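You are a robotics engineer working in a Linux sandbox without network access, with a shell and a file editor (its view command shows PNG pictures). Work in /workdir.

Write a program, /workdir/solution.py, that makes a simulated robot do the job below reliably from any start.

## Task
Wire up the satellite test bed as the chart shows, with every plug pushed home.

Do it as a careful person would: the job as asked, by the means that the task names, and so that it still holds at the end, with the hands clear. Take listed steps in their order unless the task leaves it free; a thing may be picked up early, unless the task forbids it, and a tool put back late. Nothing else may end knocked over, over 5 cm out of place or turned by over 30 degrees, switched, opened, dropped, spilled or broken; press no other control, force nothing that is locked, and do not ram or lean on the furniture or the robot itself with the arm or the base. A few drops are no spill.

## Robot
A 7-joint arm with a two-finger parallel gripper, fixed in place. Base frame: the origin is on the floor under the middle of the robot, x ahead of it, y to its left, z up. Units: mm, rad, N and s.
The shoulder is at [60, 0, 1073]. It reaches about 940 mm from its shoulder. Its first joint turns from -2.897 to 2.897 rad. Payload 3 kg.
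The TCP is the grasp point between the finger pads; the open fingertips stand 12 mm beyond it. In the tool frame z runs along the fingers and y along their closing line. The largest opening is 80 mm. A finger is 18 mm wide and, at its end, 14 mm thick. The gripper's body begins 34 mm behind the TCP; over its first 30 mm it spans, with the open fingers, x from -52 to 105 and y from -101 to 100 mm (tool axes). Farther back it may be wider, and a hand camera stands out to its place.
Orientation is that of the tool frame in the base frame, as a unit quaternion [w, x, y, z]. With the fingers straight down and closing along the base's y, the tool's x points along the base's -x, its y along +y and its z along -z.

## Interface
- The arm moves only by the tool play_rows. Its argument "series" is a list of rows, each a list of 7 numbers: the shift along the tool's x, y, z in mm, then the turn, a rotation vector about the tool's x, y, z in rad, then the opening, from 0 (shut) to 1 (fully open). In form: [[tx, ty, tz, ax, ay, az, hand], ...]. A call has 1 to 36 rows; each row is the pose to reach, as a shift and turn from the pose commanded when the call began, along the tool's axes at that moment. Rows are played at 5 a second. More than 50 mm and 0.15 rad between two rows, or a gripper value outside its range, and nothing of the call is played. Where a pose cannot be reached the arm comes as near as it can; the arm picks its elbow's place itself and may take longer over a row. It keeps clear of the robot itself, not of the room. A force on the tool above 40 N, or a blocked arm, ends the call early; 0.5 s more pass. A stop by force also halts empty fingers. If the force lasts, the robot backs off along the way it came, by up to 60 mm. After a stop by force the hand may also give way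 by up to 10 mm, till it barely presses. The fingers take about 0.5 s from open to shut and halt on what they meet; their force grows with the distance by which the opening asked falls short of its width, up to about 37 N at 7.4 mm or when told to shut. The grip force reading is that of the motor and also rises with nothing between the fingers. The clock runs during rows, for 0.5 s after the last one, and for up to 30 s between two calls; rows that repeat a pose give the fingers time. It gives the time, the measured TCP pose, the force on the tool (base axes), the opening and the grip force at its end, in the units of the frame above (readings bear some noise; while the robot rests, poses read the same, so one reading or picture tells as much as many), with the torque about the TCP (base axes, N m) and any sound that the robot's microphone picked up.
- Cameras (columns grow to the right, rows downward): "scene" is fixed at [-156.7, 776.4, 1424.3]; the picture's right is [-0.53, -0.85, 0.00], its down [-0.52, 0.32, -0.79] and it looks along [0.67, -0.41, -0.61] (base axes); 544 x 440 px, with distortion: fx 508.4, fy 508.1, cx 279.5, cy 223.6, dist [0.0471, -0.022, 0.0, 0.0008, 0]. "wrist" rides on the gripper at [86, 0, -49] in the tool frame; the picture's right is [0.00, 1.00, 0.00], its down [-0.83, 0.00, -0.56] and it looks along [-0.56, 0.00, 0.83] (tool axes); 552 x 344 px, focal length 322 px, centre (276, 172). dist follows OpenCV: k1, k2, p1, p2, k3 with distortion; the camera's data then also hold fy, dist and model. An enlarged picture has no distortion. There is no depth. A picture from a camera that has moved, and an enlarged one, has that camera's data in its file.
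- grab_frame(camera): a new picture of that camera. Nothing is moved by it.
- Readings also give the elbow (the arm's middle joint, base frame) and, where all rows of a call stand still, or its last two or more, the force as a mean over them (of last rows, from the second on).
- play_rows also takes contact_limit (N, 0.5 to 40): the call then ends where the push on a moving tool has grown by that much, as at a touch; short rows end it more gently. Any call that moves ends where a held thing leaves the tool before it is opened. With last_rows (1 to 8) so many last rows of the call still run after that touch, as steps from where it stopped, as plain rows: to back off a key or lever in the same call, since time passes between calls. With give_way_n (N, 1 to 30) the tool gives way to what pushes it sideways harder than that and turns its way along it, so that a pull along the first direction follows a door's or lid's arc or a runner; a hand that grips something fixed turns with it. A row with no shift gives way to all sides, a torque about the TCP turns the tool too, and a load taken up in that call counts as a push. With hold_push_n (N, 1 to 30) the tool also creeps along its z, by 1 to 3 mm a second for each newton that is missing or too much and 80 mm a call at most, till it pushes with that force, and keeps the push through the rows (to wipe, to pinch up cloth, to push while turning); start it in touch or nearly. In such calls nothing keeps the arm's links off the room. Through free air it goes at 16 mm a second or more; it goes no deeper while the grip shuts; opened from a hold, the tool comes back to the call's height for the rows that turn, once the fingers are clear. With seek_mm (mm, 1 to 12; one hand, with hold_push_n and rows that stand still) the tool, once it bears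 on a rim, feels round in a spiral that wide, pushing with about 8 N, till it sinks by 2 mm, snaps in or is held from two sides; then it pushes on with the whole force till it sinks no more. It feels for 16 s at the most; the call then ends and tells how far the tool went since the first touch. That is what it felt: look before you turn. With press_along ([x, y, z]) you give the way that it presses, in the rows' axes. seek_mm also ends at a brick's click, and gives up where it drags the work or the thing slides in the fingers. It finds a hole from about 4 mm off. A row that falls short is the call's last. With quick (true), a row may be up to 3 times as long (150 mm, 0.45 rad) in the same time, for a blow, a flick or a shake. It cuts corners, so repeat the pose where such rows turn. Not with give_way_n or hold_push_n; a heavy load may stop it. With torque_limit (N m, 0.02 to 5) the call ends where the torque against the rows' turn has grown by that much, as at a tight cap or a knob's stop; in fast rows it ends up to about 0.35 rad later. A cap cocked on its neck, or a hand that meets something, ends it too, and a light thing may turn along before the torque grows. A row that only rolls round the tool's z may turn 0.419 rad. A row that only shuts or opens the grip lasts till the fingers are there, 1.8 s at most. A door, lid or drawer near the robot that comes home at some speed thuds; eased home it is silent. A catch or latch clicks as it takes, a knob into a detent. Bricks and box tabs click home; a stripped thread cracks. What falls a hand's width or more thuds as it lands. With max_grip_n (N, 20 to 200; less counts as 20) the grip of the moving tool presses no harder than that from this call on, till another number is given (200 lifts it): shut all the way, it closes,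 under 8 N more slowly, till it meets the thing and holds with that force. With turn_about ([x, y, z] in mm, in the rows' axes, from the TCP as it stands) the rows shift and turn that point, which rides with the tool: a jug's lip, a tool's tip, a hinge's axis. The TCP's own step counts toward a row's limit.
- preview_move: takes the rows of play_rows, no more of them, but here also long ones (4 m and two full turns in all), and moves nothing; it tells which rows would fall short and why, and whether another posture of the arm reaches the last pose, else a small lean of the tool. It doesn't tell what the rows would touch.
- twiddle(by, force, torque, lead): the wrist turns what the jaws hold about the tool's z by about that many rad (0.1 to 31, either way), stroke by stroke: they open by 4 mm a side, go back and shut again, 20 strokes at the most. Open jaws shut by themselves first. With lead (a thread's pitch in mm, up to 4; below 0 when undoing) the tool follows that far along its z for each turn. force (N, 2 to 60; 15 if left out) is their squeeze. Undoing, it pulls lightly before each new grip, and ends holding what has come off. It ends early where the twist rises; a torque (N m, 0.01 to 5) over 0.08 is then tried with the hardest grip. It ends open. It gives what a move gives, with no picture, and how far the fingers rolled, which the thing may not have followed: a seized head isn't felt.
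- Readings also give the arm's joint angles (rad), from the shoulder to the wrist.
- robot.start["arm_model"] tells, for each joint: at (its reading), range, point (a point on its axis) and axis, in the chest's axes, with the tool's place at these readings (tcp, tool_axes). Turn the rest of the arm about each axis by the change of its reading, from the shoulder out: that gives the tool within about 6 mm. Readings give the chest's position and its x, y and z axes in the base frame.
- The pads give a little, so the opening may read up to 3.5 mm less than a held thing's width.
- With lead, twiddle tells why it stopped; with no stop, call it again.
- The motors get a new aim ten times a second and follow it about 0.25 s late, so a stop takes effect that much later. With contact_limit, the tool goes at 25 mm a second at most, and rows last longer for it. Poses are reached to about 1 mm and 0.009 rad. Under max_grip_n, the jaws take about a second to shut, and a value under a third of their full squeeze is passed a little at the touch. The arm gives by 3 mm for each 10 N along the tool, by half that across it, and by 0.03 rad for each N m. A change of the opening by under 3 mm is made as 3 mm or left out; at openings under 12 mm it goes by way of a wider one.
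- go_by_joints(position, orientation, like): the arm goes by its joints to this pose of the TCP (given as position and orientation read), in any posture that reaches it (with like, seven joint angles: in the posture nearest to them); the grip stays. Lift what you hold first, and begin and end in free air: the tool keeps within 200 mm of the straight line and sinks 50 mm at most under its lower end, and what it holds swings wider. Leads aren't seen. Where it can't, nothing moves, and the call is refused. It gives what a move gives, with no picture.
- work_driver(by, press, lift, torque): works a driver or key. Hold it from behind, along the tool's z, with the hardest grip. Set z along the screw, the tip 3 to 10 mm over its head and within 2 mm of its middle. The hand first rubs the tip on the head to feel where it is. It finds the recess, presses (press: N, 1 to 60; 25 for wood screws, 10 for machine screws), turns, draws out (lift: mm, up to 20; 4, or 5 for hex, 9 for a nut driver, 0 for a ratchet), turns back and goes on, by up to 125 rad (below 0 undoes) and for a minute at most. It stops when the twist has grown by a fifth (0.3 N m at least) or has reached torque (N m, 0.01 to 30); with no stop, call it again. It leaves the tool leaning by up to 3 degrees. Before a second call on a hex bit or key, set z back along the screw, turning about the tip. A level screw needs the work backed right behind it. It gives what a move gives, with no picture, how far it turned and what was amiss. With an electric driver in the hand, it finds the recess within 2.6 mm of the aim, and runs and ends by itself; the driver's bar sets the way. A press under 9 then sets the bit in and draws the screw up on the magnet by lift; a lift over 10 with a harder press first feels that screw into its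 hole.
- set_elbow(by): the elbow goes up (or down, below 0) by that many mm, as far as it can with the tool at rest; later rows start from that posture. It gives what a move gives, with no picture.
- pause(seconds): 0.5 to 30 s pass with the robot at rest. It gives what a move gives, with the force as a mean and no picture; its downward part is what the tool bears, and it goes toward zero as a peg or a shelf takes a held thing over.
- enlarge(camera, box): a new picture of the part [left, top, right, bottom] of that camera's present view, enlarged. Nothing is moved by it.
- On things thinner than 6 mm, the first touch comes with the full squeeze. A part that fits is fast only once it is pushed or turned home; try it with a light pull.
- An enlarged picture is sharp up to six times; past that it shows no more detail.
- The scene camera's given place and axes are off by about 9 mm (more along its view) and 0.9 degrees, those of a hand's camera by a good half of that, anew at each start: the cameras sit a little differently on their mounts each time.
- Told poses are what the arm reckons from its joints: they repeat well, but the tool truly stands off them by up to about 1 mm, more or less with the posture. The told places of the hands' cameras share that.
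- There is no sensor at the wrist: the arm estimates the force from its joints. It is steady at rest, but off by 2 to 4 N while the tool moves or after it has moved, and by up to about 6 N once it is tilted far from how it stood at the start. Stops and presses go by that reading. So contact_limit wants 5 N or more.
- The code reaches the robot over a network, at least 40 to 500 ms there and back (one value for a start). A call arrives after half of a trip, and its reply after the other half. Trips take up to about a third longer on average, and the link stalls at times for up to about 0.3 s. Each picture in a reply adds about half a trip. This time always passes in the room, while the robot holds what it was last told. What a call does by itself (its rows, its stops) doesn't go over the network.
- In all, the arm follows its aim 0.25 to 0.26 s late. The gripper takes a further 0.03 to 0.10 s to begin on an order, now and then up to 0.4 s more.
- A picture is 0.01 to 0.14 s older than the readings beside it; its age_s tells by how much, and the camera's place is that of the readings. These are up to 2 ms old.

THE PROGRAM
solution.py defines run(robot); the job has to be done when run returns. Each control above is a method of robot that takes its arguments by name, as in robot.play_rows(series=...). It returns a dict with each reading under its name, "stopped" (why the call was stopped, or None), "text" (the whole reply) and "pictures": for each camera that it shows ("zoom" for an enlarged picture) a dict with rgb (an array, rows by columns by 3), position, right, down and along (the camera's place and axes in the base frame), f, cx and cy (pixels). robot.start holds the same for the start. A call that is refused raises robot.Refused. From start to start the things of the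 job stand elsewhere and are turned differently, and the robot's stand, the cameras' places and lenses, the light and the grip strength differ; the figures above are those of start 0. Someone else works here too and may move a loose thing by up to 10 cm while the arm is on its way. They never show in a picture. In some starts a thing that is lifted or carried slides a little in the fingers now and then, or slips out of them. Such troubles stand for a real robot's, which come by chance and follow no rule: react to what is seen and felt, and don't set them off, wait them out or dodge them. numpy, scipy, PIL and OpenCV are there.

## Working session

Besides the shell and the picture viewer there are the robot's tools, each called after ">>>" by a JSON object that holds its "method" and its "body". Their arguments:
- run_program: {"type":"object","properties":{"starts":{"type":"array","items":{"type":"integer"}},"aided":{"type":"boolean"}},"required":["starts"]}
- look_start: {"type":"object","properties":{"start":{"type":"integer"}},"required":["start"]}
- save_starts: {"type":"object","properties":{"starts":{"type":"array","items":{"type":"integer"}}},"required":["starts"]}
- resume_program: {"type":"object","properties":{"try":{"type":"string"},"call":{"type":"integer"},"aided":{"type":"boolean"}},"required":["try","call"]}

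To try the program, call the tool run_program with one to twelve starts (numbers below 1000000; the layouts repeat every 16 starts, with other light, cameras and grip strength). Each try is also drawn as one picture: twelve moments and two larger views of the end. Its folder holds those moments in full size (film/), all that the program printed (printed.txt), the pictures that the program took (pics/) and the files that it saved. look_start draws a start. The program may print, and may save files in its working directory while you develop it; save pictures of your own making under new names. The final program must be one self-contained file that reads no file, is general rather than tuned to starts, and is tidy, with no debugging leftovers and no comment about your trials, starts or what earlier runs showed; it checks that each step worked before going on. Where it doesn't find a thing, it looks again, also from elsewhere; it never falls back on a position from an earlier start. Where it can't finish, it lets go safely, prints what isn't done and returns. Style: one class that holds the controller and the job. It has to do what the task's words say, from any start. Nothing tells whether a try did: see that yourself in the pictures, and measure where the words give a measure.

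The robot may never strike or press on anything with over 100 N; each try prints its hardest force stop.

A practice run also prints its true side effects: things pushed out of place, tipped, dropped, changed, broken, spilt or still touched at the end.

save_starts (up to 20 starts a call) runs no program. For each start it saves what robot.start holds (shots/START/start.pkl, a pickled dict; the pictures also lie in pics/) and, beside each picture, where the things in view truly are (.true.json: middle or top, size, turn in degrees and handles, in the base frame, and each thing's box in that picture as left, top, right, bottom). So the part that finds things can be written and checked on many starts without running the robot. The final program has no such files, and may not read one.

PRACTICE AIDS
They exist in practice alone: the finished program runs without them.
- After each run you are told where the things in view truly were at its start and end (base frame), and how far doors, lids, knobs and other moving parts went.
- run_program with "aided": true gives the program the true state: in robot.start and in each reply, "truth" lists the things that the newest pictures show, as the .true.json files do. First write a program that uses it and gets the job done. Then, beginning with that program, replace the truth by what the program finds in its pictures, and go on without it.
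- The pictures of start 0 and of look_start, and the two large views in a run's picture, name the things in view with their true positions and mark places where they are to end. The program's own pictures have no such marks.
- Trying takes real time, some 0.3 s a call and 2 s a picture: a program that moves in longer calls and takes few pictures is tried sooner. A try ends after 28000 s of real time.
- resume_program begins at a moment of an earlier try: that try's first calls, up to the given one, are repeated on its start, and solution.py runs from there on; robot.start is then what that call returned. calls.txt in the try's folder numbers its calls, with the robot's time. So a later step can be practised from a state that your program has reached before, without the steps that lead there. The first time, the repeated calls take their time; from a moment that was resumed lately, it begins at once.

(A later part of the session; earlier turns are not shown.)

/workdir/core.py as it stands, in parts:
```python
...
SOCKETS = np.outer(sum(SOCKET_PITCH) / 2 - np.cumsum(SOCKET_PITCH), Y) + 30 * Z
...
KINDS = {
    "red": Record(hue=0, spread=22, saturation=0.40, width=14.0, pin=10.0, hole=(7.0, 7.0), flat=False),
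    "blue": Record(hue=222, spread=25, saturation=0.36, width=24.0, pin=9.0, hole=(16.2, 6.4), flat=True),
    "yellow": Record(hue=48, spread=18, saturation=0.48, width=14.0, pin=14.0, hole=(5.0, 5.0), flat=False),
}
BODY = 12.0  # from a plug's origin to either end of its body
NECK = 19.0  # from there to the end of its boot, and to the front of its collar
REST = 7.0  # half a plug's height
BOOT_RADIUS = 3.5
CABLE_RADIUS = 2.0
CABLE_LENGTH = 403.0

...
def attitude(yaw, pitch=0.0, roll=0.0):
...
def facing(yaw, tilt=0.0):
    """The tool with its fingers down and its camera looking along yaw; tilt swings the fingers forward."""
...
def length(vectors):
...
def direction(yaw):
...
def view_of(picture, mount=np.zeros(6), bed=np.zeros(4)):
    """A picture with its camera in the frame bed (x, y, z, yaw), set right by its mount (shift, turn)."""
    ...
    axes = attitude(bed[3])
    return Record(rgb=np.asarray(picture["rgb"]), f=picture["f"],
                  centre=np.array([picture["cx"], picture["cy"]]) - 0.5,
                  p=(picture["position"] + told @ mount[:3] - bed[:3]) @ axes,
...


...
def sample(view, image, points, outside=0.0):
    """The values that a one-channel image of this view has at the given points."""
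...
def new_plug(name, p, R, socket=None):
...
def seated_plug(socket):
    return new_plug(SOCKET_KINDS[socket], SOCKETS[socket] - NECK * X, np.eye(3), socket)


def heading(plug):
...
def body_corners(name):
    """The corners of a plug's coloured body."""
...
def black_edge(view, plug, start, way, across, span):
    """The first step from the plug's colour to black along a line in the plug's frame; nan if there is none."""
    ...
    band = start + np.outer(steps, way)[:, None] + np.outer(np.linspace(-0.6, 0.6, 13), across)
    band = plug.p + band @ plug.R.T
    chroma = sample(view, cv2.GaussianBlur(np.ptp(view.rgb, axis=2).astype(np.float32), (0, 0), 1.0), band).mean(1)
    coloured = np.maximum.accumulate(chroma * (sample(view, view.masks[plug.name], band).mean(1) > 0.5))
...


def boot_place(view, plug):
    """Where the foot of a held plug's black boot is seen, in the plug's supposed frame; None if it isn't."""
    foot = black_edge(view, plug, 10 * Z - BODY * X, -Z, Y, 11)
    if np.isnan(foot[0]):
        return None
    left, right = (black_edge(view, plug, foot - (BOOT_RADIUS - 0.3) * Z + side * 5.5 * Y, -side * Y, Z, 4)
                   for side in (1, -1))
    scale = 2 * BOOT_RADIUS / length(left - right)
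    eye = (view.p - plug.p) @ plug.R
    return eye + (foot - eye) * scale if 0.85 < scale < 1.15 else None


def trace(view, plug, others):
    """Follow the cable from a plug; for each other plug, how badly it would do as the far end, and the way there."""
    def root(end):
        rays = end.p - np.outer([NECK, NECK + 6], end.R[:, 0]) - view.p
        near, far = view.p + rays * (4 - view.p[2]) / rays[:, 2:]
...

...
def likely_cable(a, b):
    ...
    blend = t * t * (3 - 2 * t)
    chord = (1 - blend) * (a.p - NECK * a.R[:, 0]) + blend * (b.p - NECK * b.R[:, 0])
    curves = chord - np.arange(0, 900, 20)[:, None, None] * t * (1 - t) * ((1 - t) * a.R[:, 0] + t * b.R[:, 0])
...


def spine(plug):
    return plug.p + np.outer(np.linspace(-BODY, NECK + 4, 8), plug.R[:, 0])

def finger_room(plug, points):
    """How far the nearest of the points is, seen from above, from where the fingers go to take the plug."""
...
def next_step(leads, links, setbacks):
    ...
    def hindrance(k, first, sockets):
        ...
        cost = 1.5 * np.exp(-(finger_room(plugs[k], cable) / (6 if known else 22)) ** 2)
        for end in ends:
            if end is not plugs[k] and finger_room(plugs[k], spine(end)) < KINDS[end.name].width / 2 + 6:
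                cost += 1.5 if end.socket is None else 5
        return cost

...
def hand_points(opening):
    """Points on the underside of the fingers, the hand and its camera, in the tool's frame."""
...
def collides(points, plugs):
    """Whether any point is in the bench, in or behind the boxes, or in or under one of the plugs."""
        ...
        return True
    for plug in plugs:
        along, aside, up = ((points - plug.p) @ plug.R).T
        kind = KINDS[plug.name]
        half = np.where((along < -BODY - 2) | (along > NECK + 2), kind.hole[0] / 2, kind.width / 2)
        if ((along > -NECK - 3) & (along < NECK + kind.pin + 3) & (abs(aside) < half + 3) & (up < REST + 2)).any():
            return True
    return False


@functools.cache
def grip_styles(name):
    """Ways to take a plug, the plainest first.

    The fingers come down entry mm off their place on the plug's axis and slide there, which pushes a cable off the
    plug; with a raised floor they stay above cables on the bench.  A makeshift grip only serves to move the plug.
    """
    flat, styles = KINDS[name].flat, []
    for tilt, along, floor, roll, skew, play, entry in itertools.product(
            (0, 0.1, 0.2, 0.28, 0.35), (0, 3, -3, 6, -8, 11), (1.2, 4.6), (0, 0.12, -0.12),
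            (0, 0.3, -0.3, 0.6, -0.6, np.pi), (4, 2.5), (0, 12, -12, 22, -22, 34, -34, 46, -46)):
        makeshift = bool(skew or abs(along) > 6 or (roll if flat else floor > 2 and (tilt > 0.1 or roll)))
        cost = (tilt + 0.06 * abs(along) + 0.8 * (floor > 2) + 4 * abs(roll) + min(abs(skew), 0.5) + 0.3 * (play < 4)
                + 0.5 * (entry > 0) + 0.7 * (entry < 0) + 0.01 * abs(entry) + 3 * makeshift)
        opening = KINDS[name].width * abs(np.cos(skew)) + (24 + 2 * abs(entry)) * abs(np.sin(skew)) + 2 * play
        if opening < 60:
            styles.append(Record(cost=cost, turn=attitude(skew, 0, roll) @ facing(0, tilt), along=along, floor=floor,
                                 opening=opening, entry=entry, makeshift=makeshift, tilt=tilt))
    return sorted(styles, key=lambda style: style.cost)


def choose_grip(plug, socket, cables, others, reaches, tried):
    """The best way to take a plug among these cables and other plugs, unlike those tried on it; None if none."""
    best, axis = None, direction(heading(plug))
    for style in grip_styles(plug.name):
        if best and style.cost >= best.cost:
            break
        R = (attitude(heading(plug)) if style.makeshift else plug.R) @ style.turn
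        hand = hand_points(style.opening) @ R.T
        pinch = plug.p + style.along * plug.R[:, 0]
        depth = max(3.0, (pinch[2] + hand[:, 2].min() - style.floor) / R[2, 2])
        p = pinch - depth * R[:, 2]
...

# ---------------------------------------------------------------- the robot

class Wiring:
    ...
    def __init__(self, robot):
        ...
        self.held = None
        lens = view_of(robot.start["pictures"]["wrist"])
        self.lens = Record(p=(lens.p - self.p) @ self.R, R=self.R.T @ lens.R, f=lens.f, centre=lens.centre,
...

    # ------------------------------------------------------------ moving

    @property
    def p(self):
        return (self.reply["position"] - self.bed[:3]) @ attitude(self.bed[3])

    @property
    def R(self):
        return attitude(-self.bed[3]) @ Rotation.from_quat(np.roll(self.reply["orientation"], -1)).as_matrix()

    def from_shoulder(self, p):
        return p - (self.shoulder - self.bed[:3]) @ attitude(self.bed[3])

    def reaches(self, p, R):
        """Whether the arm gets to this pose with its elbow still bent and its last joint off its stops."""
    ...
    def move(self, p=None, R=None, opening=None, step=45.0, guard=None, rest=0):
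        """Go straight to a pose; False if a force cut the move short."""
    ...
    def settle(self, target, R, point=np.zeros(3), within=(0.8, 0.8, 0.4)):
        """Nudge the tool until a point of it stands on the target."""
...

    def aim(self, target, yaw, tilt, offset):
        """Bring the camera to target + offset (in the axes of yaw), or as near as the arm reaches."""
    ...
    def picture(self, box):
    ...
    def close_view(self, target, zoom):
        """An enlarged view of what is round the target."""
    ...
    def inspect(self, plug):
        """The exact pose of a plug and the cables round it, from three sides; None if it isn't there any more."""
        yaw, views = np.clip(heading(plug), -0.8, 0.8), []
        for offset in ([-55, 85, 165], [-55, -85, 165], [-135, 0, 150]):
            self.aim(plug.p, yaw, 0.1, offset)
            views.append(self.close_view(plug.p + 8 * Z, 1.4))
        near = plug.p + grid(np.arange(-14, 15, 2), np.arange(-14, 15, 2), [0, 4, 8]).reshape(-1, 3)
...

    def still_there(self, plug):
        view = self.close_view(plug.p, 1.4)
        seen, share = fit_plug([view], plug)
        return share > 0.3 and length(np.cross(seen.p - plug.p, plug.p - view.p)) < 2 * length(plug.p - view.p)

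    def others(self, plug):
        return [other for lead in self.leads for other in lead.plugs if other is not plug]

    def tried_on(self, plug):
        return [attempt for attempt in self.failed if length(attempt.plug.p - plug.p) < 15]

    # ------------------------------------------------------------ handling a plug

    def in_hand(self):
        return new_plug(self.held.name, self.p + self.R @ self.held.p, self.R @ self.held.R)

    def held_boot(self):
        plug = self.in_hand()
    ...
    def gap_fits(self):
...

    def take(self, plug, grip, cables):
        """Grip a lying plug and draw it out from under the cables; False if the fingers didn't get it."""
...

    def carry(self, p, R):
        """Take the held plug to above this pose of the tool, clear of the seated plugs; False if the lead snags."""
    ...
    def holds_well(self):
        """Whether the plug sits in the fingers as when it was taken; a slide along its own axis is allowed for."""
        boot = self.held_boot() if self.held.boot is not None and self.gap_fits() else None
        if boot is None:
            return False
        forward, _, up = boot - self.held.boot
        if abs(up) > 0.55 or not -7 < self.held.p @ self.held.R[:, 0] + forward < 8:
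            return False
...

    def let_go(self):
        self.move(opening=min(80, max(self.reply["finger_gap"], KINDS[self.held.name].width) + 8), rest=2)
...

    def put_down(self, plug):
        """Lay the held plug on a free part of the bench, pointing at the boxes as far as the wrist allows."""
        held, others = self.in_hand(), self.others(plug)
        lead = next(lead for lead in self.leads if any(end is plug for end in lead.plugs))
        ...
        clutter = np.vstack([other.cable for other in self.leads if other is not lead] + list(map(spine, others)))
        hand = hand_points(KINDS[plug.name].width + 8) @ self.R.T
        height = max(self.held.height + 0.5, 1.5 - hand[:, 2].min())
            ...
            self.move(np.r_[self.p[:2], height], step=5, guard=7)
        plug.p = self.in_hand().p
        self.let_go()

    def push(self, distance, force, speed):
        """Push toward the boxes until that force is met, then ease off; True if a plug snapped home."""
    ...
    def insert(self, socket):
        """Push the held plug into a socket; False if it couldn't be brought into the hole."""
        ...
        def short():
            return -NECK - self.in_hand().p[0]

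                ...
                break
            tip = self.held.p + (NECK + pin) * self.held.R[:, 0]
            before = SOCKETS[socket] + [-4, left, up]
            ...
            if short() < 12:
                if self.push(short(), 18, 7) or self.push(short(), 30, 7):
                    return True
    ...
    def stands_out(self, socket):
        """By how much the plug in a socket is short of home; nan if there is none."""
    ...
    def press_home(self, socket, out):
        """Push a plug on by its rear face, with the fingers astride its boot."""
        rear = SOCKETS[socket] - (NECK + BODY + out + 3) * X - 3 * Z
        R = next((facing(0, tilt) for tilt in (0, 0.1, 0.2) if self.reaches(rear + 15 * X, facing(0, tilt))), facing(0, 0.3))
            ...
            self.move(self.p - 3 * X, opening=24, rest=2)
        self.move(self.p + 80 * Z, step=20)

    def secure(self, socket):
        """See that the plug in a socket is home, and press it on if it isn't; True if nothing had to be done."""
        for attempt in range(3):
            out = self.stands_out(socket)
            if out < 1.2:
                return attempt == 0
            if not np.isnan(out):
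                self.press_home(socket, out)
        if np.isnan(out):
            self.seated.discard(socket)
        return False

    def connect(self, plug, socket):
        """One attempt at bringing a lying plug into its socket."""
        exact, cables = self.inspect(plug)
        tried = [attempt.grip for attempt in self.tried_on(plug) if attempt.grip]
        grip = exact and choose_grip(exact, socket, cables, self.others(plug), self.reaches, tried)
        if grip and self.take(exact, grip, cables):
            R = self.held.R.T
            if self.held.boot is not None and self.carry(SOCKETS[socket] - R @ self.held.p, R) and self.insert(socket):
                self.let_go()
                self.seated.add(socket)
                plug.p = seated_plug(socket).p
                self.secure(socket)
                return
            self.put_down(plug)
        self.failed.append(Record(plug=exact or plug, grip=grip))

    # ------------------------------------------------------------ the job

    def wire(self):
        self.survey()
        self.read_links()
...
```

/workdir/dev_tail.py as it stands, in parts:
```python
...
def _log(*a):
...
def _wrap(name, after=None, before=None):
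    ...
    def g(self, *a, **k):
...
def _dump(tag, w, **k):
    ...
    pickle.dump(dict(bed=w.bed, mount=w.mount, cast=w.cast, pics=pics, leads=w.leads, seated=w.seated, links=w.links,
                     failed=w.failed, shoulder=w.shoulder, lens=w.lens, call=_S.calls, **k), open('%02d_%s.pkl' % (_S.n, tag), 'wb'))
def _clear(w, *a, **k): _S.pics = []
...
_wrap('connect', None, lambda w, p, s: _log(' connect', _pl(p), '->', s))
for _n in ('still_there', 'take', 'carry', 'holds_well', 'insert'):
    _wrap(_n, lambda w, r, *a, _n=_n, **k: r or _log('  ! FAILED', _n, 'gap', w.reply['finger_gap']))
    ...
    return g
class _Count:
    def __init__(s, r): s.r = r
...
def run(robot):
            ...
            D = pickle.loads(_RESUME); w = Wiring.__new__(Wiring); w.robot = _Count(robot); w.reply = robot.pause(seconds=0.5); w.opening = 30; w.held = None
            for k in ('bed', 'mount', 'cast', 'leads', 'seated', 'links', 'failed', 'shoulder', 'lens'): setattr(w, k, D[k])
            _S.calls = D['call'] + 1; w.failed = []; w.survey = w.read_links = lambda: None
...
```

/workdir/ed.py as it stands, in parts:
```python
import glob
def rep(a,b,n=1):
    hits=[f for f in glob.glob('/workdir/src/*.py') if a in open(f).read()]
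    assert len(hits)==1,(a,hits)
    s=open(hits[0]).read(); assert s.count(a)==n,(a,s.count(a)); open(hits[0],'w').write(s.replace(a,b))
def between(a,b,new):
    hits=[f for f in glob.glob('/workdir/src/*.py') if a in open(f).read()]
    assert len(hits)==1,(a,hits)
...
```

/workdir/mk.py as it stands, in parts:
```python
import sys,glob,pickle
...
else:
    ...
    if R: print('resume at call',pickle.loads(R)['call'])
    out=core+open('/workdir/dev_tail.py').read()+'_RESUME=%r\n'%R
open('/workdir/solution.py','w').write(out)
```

```bash
cd /workdir && python - <<'EOF'
from ed import *
rep('''NECK = 19.0  # from there to the end of its boot, and to the front of its collar
''','''BOOT = 20.0  # from there to the end of its boot
COLLAR = 17.8  # and to the front of its collar, where the pin begins
''')
rep("BOOT_RADIUS = 3.5\nCABLE_RADIUS = 2.0\n","BOOT_RADIUS = 3.55\n")
rep("SOCKETS[socket] - NECK * X, np.eye(3)","SOCKETS[socket] - COLLAR * X, np.eye(3)")
rep("np.outer([NECK, NECK + 6]","np.outer([BOOT, BOOT + 6]")
rep("(a.p - NECK * a.R[:, 0]) + blend * (b.p - NECK * b.R[:, 0])","(a.p - BOOT * a.R[:, 0]) + blend * (b.p - BOOT * b.R[:, 0])")
rep("np.linspace(-BODY, NECK + 4, 8)","np.linspace(-BOOT, COLLAR + 4, 8)")
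between("def boot_place(","def trace(",'''def boot_place(view, plug):
    """Where the foot of a held plug's black boot is seen, in the plug's supposed frame; None if it isn't."""
    aside = 0.0
    for _ in range(2):
        foot = black_edge(view, plug, np.array([-BODY, aside, 10]), -Z, Y, 11)
        left, right = (black_edge(view, plug, foot - (BOOT_RADIUS - 0.3) * Z + side * 5.8 * Y, -side * Y, Z, 5)[1]
                       for side in (1, -1))
        aside = (left + right) / 2
    if not 0.85 < (left - right) / (2 * BOOT_RADIUS) < 1.2:
        return None
    eye = (view.p - plug.p) @ plug.R
    return eye + ([-BODY, aside, foot[2]] - eye) * 2 * BOOT_RADIUS / (left - right)


''')
rep("    band = plug.p + band @ plug.R.T\n","    band = plug.p + np.nan_to_num(band) @ plug.R.T\n")
rep('''        for end in ends:
            if end is not plugs[k] and finger_room(plugs[k], spine(end)) < KINDS[end.name].width / 2 + 6:
                cost += 1.5 if end.socket is None else 5
''','''        for end in (end for end in ends if end is not plugs[k]):
            room = max(0, finger_room(plugs[k], spine(end)) - KINDS[end.name].width / 2 - 4)
            cost += (1.5 if end.socket is None else 4) * np.exp(-(room / (4 if known else 15)) ** 2)
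''')
between("    for plug in plugs:\n        along, aside, up","# ---------------------------------------------------------------- the robot",'''    for plug in plugs:
        along, aside, up = ((points - plug.p) @ plug.R).T
        kind, tail = KINDS[plug.name], BOOT + (3 if plug.socket is None else 15)
        half = np.where((along < -BODY - 2) | (along > COLLAR + 2), kind.hole[0] / 2, kind.width / 2)
        if ((along > -tail) & (along < COLLAR + kind.pin + 3) & (abs(aside) < half + 3) & (up < REST + 2)).any():
            return True
    return False


@functools.cache
def grip_styles(name):
    """Ways to take a plug, the plainest first.

    The fingers come down entry mm off their place on the plug's axis and slide there, which pushes a cable off the
    plug; with a raised floor they stay above cables on the bench.  A makeshift grip only serves to move the plug.
    """
    kind, styles = KINDS[name], []
    approaches = [(0, entry) for entry in (0, 12, -12, 22, -22, 34, -34, 46)]
    approaches += [(skew, 0) for skew in (0.3, -0.3, 0.6, -0.6, np.pi)]
    for tilt, along, floor, roll, play, (skew, entry) in itertools.product(
            (0, 0.1, 0.2, 0.28, 0.35), (0, 3, -3, 6, -8, 11), (1.2, 4.6), (0, 0.12, -0.12), (4, 2.5), approaches):
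        makeshift = bool(skew or abs(along) > 6 or (roll if kind.flat else floor > 2 and (tilt > 0.1 or roll)))
        cost = (tilt + 0.06 * abs(along) + 0.6 * (floor > 2) + 4 * abs(roll) + min(abs(skew), 0.5) + 0.3 * (play < 4)
                + 0.6 * (entry > 0) + 0.9 * (entry < 0) + 0.015 * abs(entry) + 3 * makeshift)
        styles.append(Record(cost=cost, turn=attitude(skew, 0, roll) @ facing(0, tilt), tilt=tilt, along=along,
                             floor=floor, entry=entry, makeshift=makeshift,
                             opening=kind.width * abs(np.cos(skew)) + 2 * BODY * abs(np.sin(skew)) + 2 * play))
    return sorted(styles, key=lambda style: style.cost)


def likeness(p, entry, tried):
    return sum(np.exp(-(length(entry - grip.entry) + length(p - grip.p)) / 15) for grip in tried)


def choose_grip(plug, socket, cables, others, reaches, tried):
    """The best way to take a plug among these cables and other plugs, unlike those tried on it; None if none."""
    def in_the_way(tcp, points, below=0):
        x, y, z = ((points - tcp) @ R).T
        return points[(abs(x) < 10.5) & (abs(y) < style.opening / 2 + 14.5) & (z < 12 + below)]

    best, limit = None, 12.0
    for style in grip_styles(plug.name):
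        if style.cost >= limit:
            break
        R = (attitude(heading(plug)) if style.makeshift else plug.R) @ style.turn
        hand = hand_points(style.opening) @ R.T
        pinch = plug.p + style.along * plug.R[:, 0]
        depth = max(3.0, (pinch[2] + hand[:, 2].min() - style.floor) / R[2, 2])
        p = pinch - depth * R[:, 2]
        entry = p + style.entry * direction(heading(plug)) + bool(style.entry) * (4.6 - style.floor) * Z
        met = in_the_way(p, cables, below=3 * (style.floor < 2))
        blocked = len(met)
        if style.entry:
            too_low, too_taut = met[:, 2] < 4.6, (met[:, 0] > -70) & (met[:, 2] > 20)
            blocked = len(in_the_way(entry, cables)) + np.sum(too_low | too_taut) / 3
        makeshift = style.makeshift or not reaches(SOCKETS[socket] - COLLAR * X + 6 * Z, facing(0, style.tilt))
        cost = (style.cost + len(met) / 100 + min(blocked, 5) + blocked / 20 + 3 * (makeshift - style.makeshift)
                + max(0, depth - 10.5) + 2 * likeness(p, entry, tried))
        if cost < limit and reaches(p, R) and reaches(entry, R) and not collides(
                np.vstack([tcp + hand for tcp in np.linspace(p, entry, 4)]), others):
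            best, limit = Record(cost=cost, p=p, R=R, entry=entry, opening=style.opening, makeshift=makeshift,
                                 pull=None, style=style), cost
    return best


def choose_tow(plug, cable, clutter, others, reaches, tried):
    """The best way to pinch a plug's own cable and draw the plug into the open; None if there is none."""
    if length(cable[0] - plug.p) > length(cable[-1] - plug.p):
        cable = cable[::-1]
    clutter, tows = np.vstack([clutter, cable[32:]]), []
    for k, tilt, turn in itertools.product(range(3, 22), (0, 0.15, 0.3), (0, np.pi)):
        yaw = np.arctan2(*(cable[k - 2] - cable[k + 2])[1::-1])
        R = facing(yaw + turn, tilt)
        hand = hand_points(18) @ R.T
        p = np.r_[(cable[k] - R @ [6 * np.sign(tilt), 0, 12])[:2], 0.9 - hand[:, 2].min()]
        if not reaches(p, R):
            continue
        crowded = max(0, 8 - finger_room(new_plug(plug.name, cable[k], attitude(yaw)), clutter)) / 4
        for pull in np.outer([50, 70, 90, 110], direction(np.arctan2(*(cable[k] - plug.p)[1::-1]))):
            drawn = new_plug(plug.name, plug.p + pull, attitude(yaw))
            if drawn.p[0] > -215 and not collides(np.vstack([q + hand for q in np.linspace(p, p + pull, 12)]), others):
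                cost = (3.5 + 0.05 * k + tilt + crowded + length(pull) / 200 + 2 * likeness(p, p, tried)
                        + max(0, 12 - finger_room(drawn, clutter)) / 12)
                tows.append(Record(cost=cost, p=p, R=R, entry=p, opening=18, pull=pull))
    return min(tows, key=lambda tow: tow.cost, default=None)


''')
between("        lens = view_of(robot.start","    # ------------------------------------------------------------ moving",'''        self.aside = []
        camera = robot.start["pictures"]["wrist"]
        self.camera = {**camera, "position": (camera["position"] - self.p) @ self.R,
                       **{axis: camera[axis] @ self.R for axis in ("right", "down", "along")}}

''')
rep('''    def aim(self,''','''    @property
    def lens(self):
        """The hand's camera in the tool's frame."""
        return view_of(self.camera, self.mount)

    @property
    def midline(self):
        """Where the camera sees the plane between the fingers, along the tool's y."""
        return np.median(self.aside) if self.aside else 0.0

    def aim(self,''')
rep('''f=picture["f"],
''','''size=np.array(np.shape(picture["rgb"])[1::-1]), f=picture["f"],
''')
rep('''        for offset in ([-55, 85, 165], [-55, -85, 165], [-135, 0, 150]):
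            self.aim(plug.p, yaw, 0.1, offset)
''','''        for tilt, offset in ((-0.08, [-75, 85, 165]), (-0.08, [-75, -85, 165]), (0.15, [-155, 0, 145])):
            self.aim(plug.p, yaw, tilt, offset)
''')
between("    def still_there(","    def tried_on(",'''    def still_there(self, plug):
        view = self.close_view(plug.p, 1.4)
        body = plug.p + 0.8 * body_corners(plug.name) @ plug.R.T
        return sample(view, view.coloured, body).mean() > 0.8 and sample(view, view.masks[plug.name], body).mean() > 0.4

    def lead_of(self, plug):
        return next(lead for lead in self.leads if any(end is plug for end in lead.plugs))

    def others(self, plug):
        return [other for lead in self.leads for other in lead.plugs if other is not plug]

    def clutter(self, plug):
        """Points on all other plugs and on the cables of all other leads."""
        cables = [lead.cable for lead in self.leads if lead is not self.lead_of(plug)]
        return np.vstack(cables + [spine(other) for other in self.others(plug)])

''')
between("    def take(self","    def carry(",'''    def withdraw(self, height):
        """Lift the empty hand slowly, and work it free if a cable has caught on a finger."""
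        for shift in (X, -X - Y, 2 * Y, X - Y, X, X):
            if self.move(self.p + self.R[:, 2] * (height - self.p[2]) / self.R[2, 2], step=5, guard=10):
                return
            self.move(self.p - 4 * Z + 6 * self.R @ shift, opening=min(80, self.opening + 4), step=3, guard=10)
        raise RuntimeError("the hand is caught in the leads")

    def let_go(self, width, height=180):
        self.move(opening=min(80, max(self.reply["finger_gap"], width) + 8), rest=2)
        self.held = None
        self.withdraw(height)

    def close_on(self, plug, grip):
        """Go down to a grip and shut the fingers; False, with the hand lifted, if they got nothing."""
        entry, goal = np.array([grip.entry, grip.p]) - self.midline * grip.R[:, 1]
        self.move(entry - 65 * grip.R[:, 2] + 30 * Z, grip.R, grip.opening)
        self.move(entry - 65 * grip.R[:, 2], grip.R, step=20, rest=2)
        way = [entry + Z, goal + (entry[2] - goal[2]) * Z, goal] if length(entry - goal) else [goal + Z]
        if not (self.still_there(plug) and all(self.move(p, grip.R, step=5, guard=8) for p in way)):
            self.withdraw(120)
            return False
        self.settle(goal, grip.R)
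        self.move(opening=0, rest=3)
        if self.reply["finger_gap"] < (5 if grip.pull is None else 0.5):
            self.let_go(grip.opening - 8)
            return False
        return True

    def tow(self, plug, grip):
        """Draw a plug along the bench by its cable."""
        if self.close_on(plug, grip):
            self.move(self.p + 4 * Z + 0.1 * grip.pull, step=5, guard=8)
            self.move(self.p + 0.9 * grip.pull, step=5, guard=8)
            self.let_go(10)

    def take(self, plug, grip, cables):
        """Grip a lying plug and draw its pin out from under any cable; False if the fingers didn't get it."""
        if not self.close_on(plug, grip):
            return False
        centre, axis = (plug.p - self.p) @ self.R, plug.R[:, 0] @ self.R
        self.held = Record(name=plug.name, p=np.array([centre[0], self.midline, centre[2]]),
                           R=facing(0, np.arctan2(axis[2], -axis[0])).T, height=self.p[2] + REST - max(REST, plug.p[2]))
        self.held.sound = self.gap_fits() and not grip.makeshift
        self.held.boot = self.held_boot() if self.held.sound else None
        if self.held.boot is not None:
            self.aside.append(self.held.p[1] + self.held.boot[1])
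            self.held.p[1] = self.midline
        along, aside, up = ((cables - plug.p) @ plug.R).T
        tip = COLLAR + KINDS[plug.name].pin
        pushed_forward = (grip.p - grip.entry) @ plug.R[:, 0] > 5
        if ((abs(aside) < 8) & (up > 0) & (along < tip + 3) & (along > (-BOOT if pushed_forward else 5))).any():
            self.move(self.p + 3 * Z - (tip - 4) * direction(heading(plug)), step=5, guard=8)
        return True

''')
between("        boot = self.held_boot() if self.held.boot is not None and","        forward, _, up",'''        if not self.gap_fits():
            return False
        boot = self.held_boot()
        if self.held.boot is None:
            self.held.boot = boot
            return boot is None or abs(boot[2] - BOOT_RADIUS) < 2
        if boot is None:
            return False
''')
rep("abs(up) > 0.55","abs(up) > 1.2")
between("    def let_go(self):","    def put_down(","")
between("        held, others = self.in_hand()","        hand = hand_points(KINDS",'''        held, others, clutter = self.in_hand(), self.others(plug), self.clutter(plug)
        mate = next(end for end in self.lead_of(plug).plugs if end is not plug)
''')
rep("        plug.p = self.in_hand().p\n        self.let_go()","        plug.p = self.in_hand().p\n        self.let_go(KINDS[plug.name].width)")
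rep("return -NECK - self.in_hand()","return -COLLAR - self.in_hand()")
rep("(NECK + pin)","(COLLAR + pin)")
rep("if self.push(short(), 18, 7) or self.push(short(), 30, 7):","if self.push(short() + 1, 31, 7):")
rep("(NECK + BODY + out + 3)","(COLLAR + BODY + out + 3)")
rep("        self.move(self.p + 80 * Z, step=20)\n","        self.withdraw(110)\n")
between("    def secure(","    # ------------------------------------------------------------ the job",'''    def secure(self, socket):
        """See that the plug in a socket is home, and press it on if it isn't."""
        out = self.stands_out(socket)
        for allowed in (0.6, 1.2, 1.2):
            if out > allowed:
                self.press_home(socket, out)
                out = self.stands_out(socket)
        return out <= 1.2

    def connect(self, plug, socket):
        """One attempt at bringing a lying plug into its socket, or at least into the open."""
        exact, cables = self.inspect(plug)
        grip = None
        if exact:
            setting = self.others(plug), self.reaches, [past.grip for past in self.tried_on(plug) if past.grip]
            grips = (choose_grip(exact, socket, cables, *setting),
                     choose_tow(exact, self.lead_of(plug).cable, self.clutter(plug), *setting))
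            grip = min(filter(None, grips), key=lambda option: option.cost, default=None)
        if grip and grip.pull is not None:
            self.tow(exact, grip)
        elif grip and self.take(exact, grip, cables):
            R = self.held.R.T
            if self.held.sound and self.carry(SOCKETS[socket] - R @ self.held.p, R) and self.insert(socket):
                self.let_go(KINDS[plug.name].width, 110)
                self.seated.add(socket)
                plug.p = seated_plug(socket).p
                self.secure(socket)
                return
            self.put_down(plug)
        self.failed.append(Record(plug=exact or plug, grip=grip))

''')
s=open('dev_tail.py').read()
s=s.replace("NECK","COLLAR")
s=s.replace("class _Count:","_wrap('tow', None, lambda w, p, g: _log('  ! TOW cost %.1f' % g.cost, g.p, g.pull))\nclass _Count:")
s=s.replace("lens=w.lens","camera=w.camera, aside=w.aside").replace("'shoulder', 'lens'","'shoulder', 'camera', 'aside'").replace("'take', 'carry'","'close_on', 'carry'")
open('dev_tail.py','w').write(s)
EOF
python mk.py; grep -n NECK core.py; python -m pyflakes core.py; cat > lg.py <<'EOF'
import sys,re
for f in sys.argv[1:]:
    out=[];cur=''
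    for l in open(f+'/dbg.txt'):
        l=re.sub(r'\s+',' ',l[6:]).strip().replace('[ ','[').replace(' ]',']')
        if l.startswith('=='): out.append(cur); cur=l.split()[2]+':'; continue
        if l.startswith('links') : continue
        if l.startswith('views'):
            n=[float(x) for x in re.findall(r'[\d.]+',l)]
            if n[0]==1 and max(n[1:-1])<12 and n[-1]>1.15: continue
        l=re.sub(r'connect .* -> ','>',l); l=l.replace('inspect ','').replace(',0.0,0.0)',')').replace("floor=1.2 ",'').replace("'",'').replace('grip (cost ','g').replace(', , ',' ')
        l=re.sub(r'opening=(22|32) ?','',l); l=re.sub(r'\) [\d.]+s$','',l); l=re.sub(r'boot (.*) gap ([\d.]+) [\d.]+',lambda m:'B'+re.sub(r'(\.\d)\d',r'\1',m[1]).replace(',','')+('' if abs(float(m[2])-12.8)<.4 or abs(float(m[2])-23.3)<.4 else ' gap'+m[2]),l)
        l=re.sub(r'push 7 - \[\S+ (.*?)\] \[(\S+).*',r'(\1)\2',l); l=re.sub(r'push 31 (\S+) \[.*?\] ',r'\1',l); l=re.sub(r'out \d+ ','o',l)
        l=l.replace('the force on the tool changed by as much as was asked; the commanded pose now lies on the r','guard')
        cur+=' '+l
    print(f);print('\n'.join(out+[cur]))
EOF
```

```text
python3.13: No module named pyflakes
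```

>>> {"method": "run_program", "body": {"starts": [12,10]}}

```text
start 12: the program ran to its end; ended at 1149 s after 548 calls; force stops 0; side effects: none; picture: runs/010_start12/film.png
truly, at the start (base frame, mm): yellow coax lead middle [423.0, 447.0, 743.0]; yellow coax plug middle [433.0, 571.0, 747.0], turned -19.0 degrees; yellow coax plug middle [490.0, 551.0, 747.0], turned -19.0 degrees; red power lead middle [255.0, 643.0, 743.0]; red power plug middle [364.0, 695.0, 747.0], turned -79.0 degrees; red power plug middle [375.0, 636.0, 747.0], turned -79.0 degrees; red power lead middle [594.0, 247.0, 743.0]; red power plug middle [641.0, 358.0, 747.0], turned -37.0 degrees; red power plug middle [688.0, 322.0, 747.0], turned -37.0 degrees; red power lead middle [720.0, 154.0, 748.0]; red power plug middle [758.0, 270.0, 747.0], turned -35.0 degrees; red power plug middle [807.0, 235.0, 747.0], turned -35.0 degrees; blue data lead middle [468.0, 288.0, 743.0]; blue data plug middle [491.0, 406.0, 747.0], turned -25.0 degrees; blue data plug middle [546.0, 381.0, 747.0], turned -25.0 degrees; blue data lead middle [673.0, 55.0, 743.0]
truly, at the end (base frame, mm): yellow coax lead middle [343.0, 555.0, 753.0]; yellow coax plug middle [398.0, 667.0, 770.0], turned -45.0 degrees; yellow coax plug middle [451.0, 614.0, 770.0], turned -45.0 degrees; red power lead middle [466.0, 432.0, 752.0]; red power plug middle [520.0, 542.0, 770.0], turned -45.0 degrees; red power plug middle [580.0, 482.0, 770.0], turned -46.0 degrees; red power lead middle [619.0, 296.0, 773.0]; red power plug middle [615.0, 446.0, 769.0], turned -47.0 degrees; red power plug middle [746.0, 315.0, 770.0], turned -45.0 degrees; red power lead middle [676.0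, 244.0, 756.0]; red power plug middle [651.0, 411.0, 770.0], turned -44.0 degrees; red power plug middle [838.0, 224.0, 770.0], turned -46.0 degrees; blue data lead middle [538.0, 403.0, 759.0]; blue data plug middle [484.0, 577.0, 770.0], turned -45.0 degrees; blue data plug middle [711.0, 350.0, 770.0], turned -46.0 degrees; blue data lead middle [747.0, 152.0, 754.0]
The test bed is wired as the chart shows, with every plug home.

start 10: the program ran to its end; ended at 942 s after 603 calls; force stops 0; side effects: none; picture: runs/010_start10/film.png
truly, at the start (base frame, mm): yellow coax lead middle [116.0, 497.0, 744.0]; yellow coax plug middle [181.0, 602.0, 747.0], turned -46.0 degrees; yellow coax plug middle [223.0, 559.0, 747.0], turned -47.0 degrees; red power lead middle [111.0, 600.0, 743.0]; red power plug middle [131.0, 719.0, 747.0], turned -23.0 degrees; red power plug middle [186.0, 695.0, 747.0], turned -23.0 degrees; red power lead middle [328.0, 380.0, 743.0]; red power plug middle [423.0, 461.0, 747.0], turned -70.0 degrees; red power plug middle [443.0, 405.0, 747.0], turned -70.0 degrees; red power lead middle [392.0, 161.0, 743.0]; red power plug middle [414.0, 280.0, 747.0], turned -25.0 degrees; red power plug middle [468.0, 255.0, 747.0], turned -25.0 degrees; blue data lead middle [213.0, 419.0, 743.0]; blue data plug middle [307.0, 494.0, 747.0], turned -66.0 degrees; blue data plug middle [332.0, 439.0, 747.0], turned -66.0 degrees; blue data lead middle [547.0, 146.0, 743.0]
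truly, at the end (base frame, mm): yellow coax lead middle [190.0, 607.0, 755.0]; yellow coax plug middle [186.0, 736.0, 770.0], turned -43.0 degrees; yellow coax plug middle [239.0, 684.0, 770.0], turned -45.0 degrees; red power lead middle [256.0, 499.0, 754.0]; red power plug middle [308.0, 612.0, 770.0], turned -45.0 degrees; red power plug middle [368.0, 552.0, 770.0], turned -45.0 degrees; red power lead middle [463.0, 315.0, 755.0]; red power plug middle [439.0, 481.0, 770.0], turned -45.0 degrees; red power plug middle [626.0, 294.0, 769.0], turned -45.0 degrees; red power lead middle [393.0, 369.0, 752.0]; red power plug middle [404.0, 517.0, 770.0], turned -44.0 degrees; red power plug middle [534.0, 386.0, 770.0], turned -45.0 degrees; blue data lead middle [323.0, 479.0, 758.0]; blue data plug middle [272.0, 647.0, 770.0], turned -45.0 degrees; blue data plug middle [499.0, 421.0, 770.0], turned -45.0 degrees; blue data lead middle [532.0, 225.0, 753.0]
The test bed is wired as the chart shows, with every plug home.
```

```bash
cd /workdir; python lg.py runs/010_*
```

```text
runs/010_start10
 bed [433.4 506.3 739.8 0.8] [1.5 -3.4 -4.7 -1. -1.8 -0.1] [102.1 101.5 96.4]
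1: >6 r(-43,-24,6.8|-25) 0 g0.6 tilt=0.1  B[-12.8 -0.0 4.3] gap12.3 B[-12.9 0.7 4.2] gap12.3 (-0.1 0.1)-5.9 SNAP[1.3 0.4 -1.1] o-0.21
2: >2 b(-101,81,7.1|-21) 1 g0.0  B[-12.6 -0.1 4.1] B[-12.5 0.3 4.3] (0.6 0.5)-5.4 SNAP[0.4 0.6 -0.1] o-0.40
3: >5 r(-178,-148,6.9|20) 0 g0.0  B[-12.0 0.0 4.1] B[-12.3 -0.0 4.0] (-0.2 -0.3)-5.6 SNAP[0.9 0.4 -0.9] o0.03
4: >8 r(-144,-193,7.1|-61) 0 g0.0  B[-12.2 0.0 4.0] B[-12.4 0.1 3.9] (0.1 -0.1)-9.4 SNAP[1.8 0.3 -0.8] o0.07
5: >4 r(-45,307,7.0|22) 0 g0.3 tilt=0.28  B[-12.5 -0.1 4.1] B[-12.7 -0.1 3.8] (-0.4 -0.)-4.5 SNAP[0.7 0.2 -0.7] o-0.31
6: >9 b(-61,-308,7.1|-1) 0 g0.0  B[-12.2 0.1 4.2] B[-12.4 -0.2 4.3] (0.2 -0.)-5.5 SNAP[0.2 0.3 0.1] o-0.04
7: >11 b(-61,-366,7.2|-17) 0 g0.0  B[-12.1 -0.0 4.1] B[-12.3 0.4 3.8] (-0.4 -0.3)-8.2 SNAP[-0.1 0.2 -0.1] o-0.30
8: >10 r(-27,-88,7.3|-9) 1 g0.2 tilt=0.2  B[-12.2 0.0 3.4] B[-12.0 0.1 3.5] (0.2 0.1)-7.1 SNAP[1.4 0.3 -1.3] o0.84 push 32 - [-38.6 -287.7 38.5] ! press_home [-40.8 -287.7 109.5] o0.89
9: >1 y(-117,186,7.0|-2) 74 g0.0  B[-12.8 0.0 3.9] B[-12.8 0.1 4.2] (0.2 0.2)-5.4 SNAP[1.3 0.6 -1.] o-0.13
10: >7 b(-121,27,7.3|-42) 87 g0.0  B[-12.2 -0.1 3.7] B[-12.1 -0.0 4.0] (0.4 -0.1)-6.6 SNAP[-0.1 0.2 0.1] o-0.02
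11: >3 r(-67,344,7.0|69) 2 g0.5  B[-12.2 0.3 4.1] B[-12.1 -0.5 4.1] (-0.1 -0.2)-5.3 SNAP[0.2 0.3 -0.8] o0.04
12: >0 y(-84,268,6.7|25) 138 g0.8 tilt=0.28 along=-3 opening=19 B[-13.4 -0.0 4.1] B[-13.5 0.0 4.1] (-0.3 -0.1)-8.3 -[-1.9 0.6 -1.7] B[-13.8 -0.0 3.3] o3.93 push 32 - [-41.6 338.2 38.3] ! press_home [-44.3 337.5 110.4] o3.89 push 32 - [-41.4 337.9 37.6] ! press_home [-43.6 337.4 109.4] o3.59 push 32 - [-41.5 338.3 38.5] ! press_home [-44. 337.3 109.3] o3.37
13: o3.42 push 32 - [-39.6 338.5 37.8] ! press_home [-38.6 336.4 110.1] o1.77 push 32 SNAP [-39.7 338.3 37.8] ! press_home [-39.4 337.2 110.] o2.08 push 32 - [-39.6 338.3 38.4] ! press_home [-41.6 337.8 110.1] o2.02 o-0.16 o-0.34 o0.11 o-0.12 o0.06 o0.08 o-0.25 o0.30 o0.36 o1.00 push 32 - [-38.6 -287.4 38.2] ! press_home [-40.8 -287. 109.4] o1.18 o-0.20
14: o2.02 push 32 - [-39.6 339.2 38.] ! press_home [-42.1 337.8 109.6] o1.55 push 32 - [-39.2 338.9 38.7] ! press_home [-41.1 336.8 109.8] o1.59 push 32 - [-39.4 338.3 38.7] ! press_home [-39.4 337.6 110.1] o1.18 o-0.03 o0.02 o0.08 o-0.02 o0.29 o0.13 o-0.09 o0.41 o0.23 o0.83 push 32 - [-38.7 -287.8 38.8] ! press_home [-38.9 -287.5 110.3] o1.24 push 32 - [-38.8 -287.5 39.1] ! press_home [-40.5 -287.4 110.2] o1.23 push 32 - [-38.6 -288. 38.8] ! press_home [-40.5 -287.7 109.7] o1.15 o0.06 END cycles 14 real 888 [[3, 4], [5, 8], [6, 10], [2, 7], [9, 11], [0, 1]]
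runs/010_start12
 bed [644.6 436.5 739.4 0.8] [5.9 3.2 1.8 -15.5 7.2 2.9] [95.4 101.1 103.4]
1: >10 r(-31,-258,6.9|10) 6 g0.2 tilt=0.2  B[-13.0 -0.0 4.2] B[-13.5 -0.1 4.7] (0.3 -0.4)-5.5 SNAP[0.1 0.1 -1.] o0.23
2: >5 r(-62,-53,6.8|8) 0 g0.0  B[-12.6 0.1 4.5] B[-12.6 -0.2 4.4] (0.1 0.3)-5.1 SNAP[0.3 0.2 -0.6] o-0.00
3: >6 r(-42,-198,7.2|10) 0 g0.0  B[-12.5 -0.0 3.9] B[-12.3 -0.2 4.1] (0.3 -0.1)-5.7 SNAP[0.3 0.2 -0.8] o-0.07
4: >8 r(-53,-109,6.9|-12) 0 g0.0  B[-12.6 -0.3 4.5] B[-12.6 -0.1 4.2] (-0.4 -0.3)-6.2 SNAP[0. 0.2 -0.7] o-0.11
5: >4 r(-53,334,7.4|-34) 0 g0.0  B[-12.1 0.0 3.7] B[-12.1 0.1 3.7] (0.1 -0.3)-7.3 SNAP[0.4 0.1 -0.7] o0.12
6: >9 b(-132,-291,7.1|-15) 36 g0.0  B[-12.5 -0.3 3.8] B[-12.6 -0.1 4.3] (0.4 0.4)-6.5 SNAP[-0.2 -0.1 -0.] o-0.31
7: >11 b(-144,-346,6.8|-40) 1 g0.5 tilt=0.35 along=3  B[-14.2 -0.0 4.2] B[-14.1 0.3 3.7] (0.4 0.2)-7.1 SNAP[-0.1 -0.2 -0.4] o-0.12
8: >1 y(-33,189,6.8|26) 0 g0.6 tilt=0.1  B[-13.9 -0.0 4.2] B[-13.9 0.0 4.4] gap12.4 (-0.2 -0.3)-4.6 SNAP[1.7 0.2 -1.] o-0.04
9: >7 b(-113,30,7.0|19) 80 g5.7  ! TOW cost 5.6 [-220.6 -24.9 12.9] [-44.6 -22.7 0.] ! FAILED still_there gap 17.7 ! FAILED close_on gap 17.7
10: >7 b(-113,30,7.1|19) 73 g5.7  B[-12.5 -0.0 4.0] BNone ! FAILED holds_well gap 23.3 ! FAILED insert gap 23.3 ! put_down [-81.3 -95.1 180.6]
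11: >3 r(-32,348,7.3|55) 0 g3.9, MAKESHIFT, tilt=0.1 opening=28.5 ! put_down [-98.5 370. 180.3]
12: >3 r(-76,347,6.7|46) 0 g0.5  B[-12.6 0.0 4.6] B[-12.3 -0.1 4.4] (0.3 -0.4)-4.6 SNAP[0.2 0. -0.7] o0.43
13: >7 b(-87,-89,8.0|-17,4.4,0.1) 103 g0.0  B[-12.7 -0.2 3.5] B[-12.6 0.1 3.3] (0.3 0.4)-5.3 SNAP[-0.4 -0.1 -0.7] o0.65 push 32 - [-38.6 -107.2 38.7] ! press_home [-40.8 -107.4 110.2] o0.42
14: >0 y(-59,248,7.3|6) 199 g6.2 along=-3  ! TOW cost 4.4 [-131.1 243.7 12.9] [-89.9 -5. 0.]
15: >0 y(-105,304,6.8|29) 0 g0.0  B[-13.1 0.0 4.2] B[-12.8 0.0 4.7] (0.4 0.4)-9.1 SNAP[1.2 -0. -1.5] o0.10
16: >2 b(-121,55,7.2|47) 72 g1.4 entry=-22  B[-12.6 0.0 4.0] B[-12.8 -0.2 3.7] (0.3 0.)-6.7 SNAP[0. 0. 0.1] o-0.34
17: o0.03 o-0.07 o-0.28 o0.22 o0.26 o1.00 push 32 - [-38.7 27.8 37.7] ! press_home [-40.7 27.3 110.2] o1.29 push 32 - [-38.4 27.4 39.1] ! press_home [-40.1 27.4 109.9] o1.19 o0.26 o0.17 o0.12 o0.24 o0.31 o0.01 END cycles 17 real 1033 [[3, 4], [5, 8], [6, 10], [2, 7], [9, 11], [0, 1]]
```

```bash
cd /workdir && r=runs/010_start12; python mont.py v/b.png 2 0.9 $r/10_hand*; python mont.py v/a.png 2 0.7 $r/09_over.png v/b.png $r/14_over.png $r/17_over.png runs/010_start10/12_over.png runs/010_start10/14_over.png
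```

```text
(no output)
```

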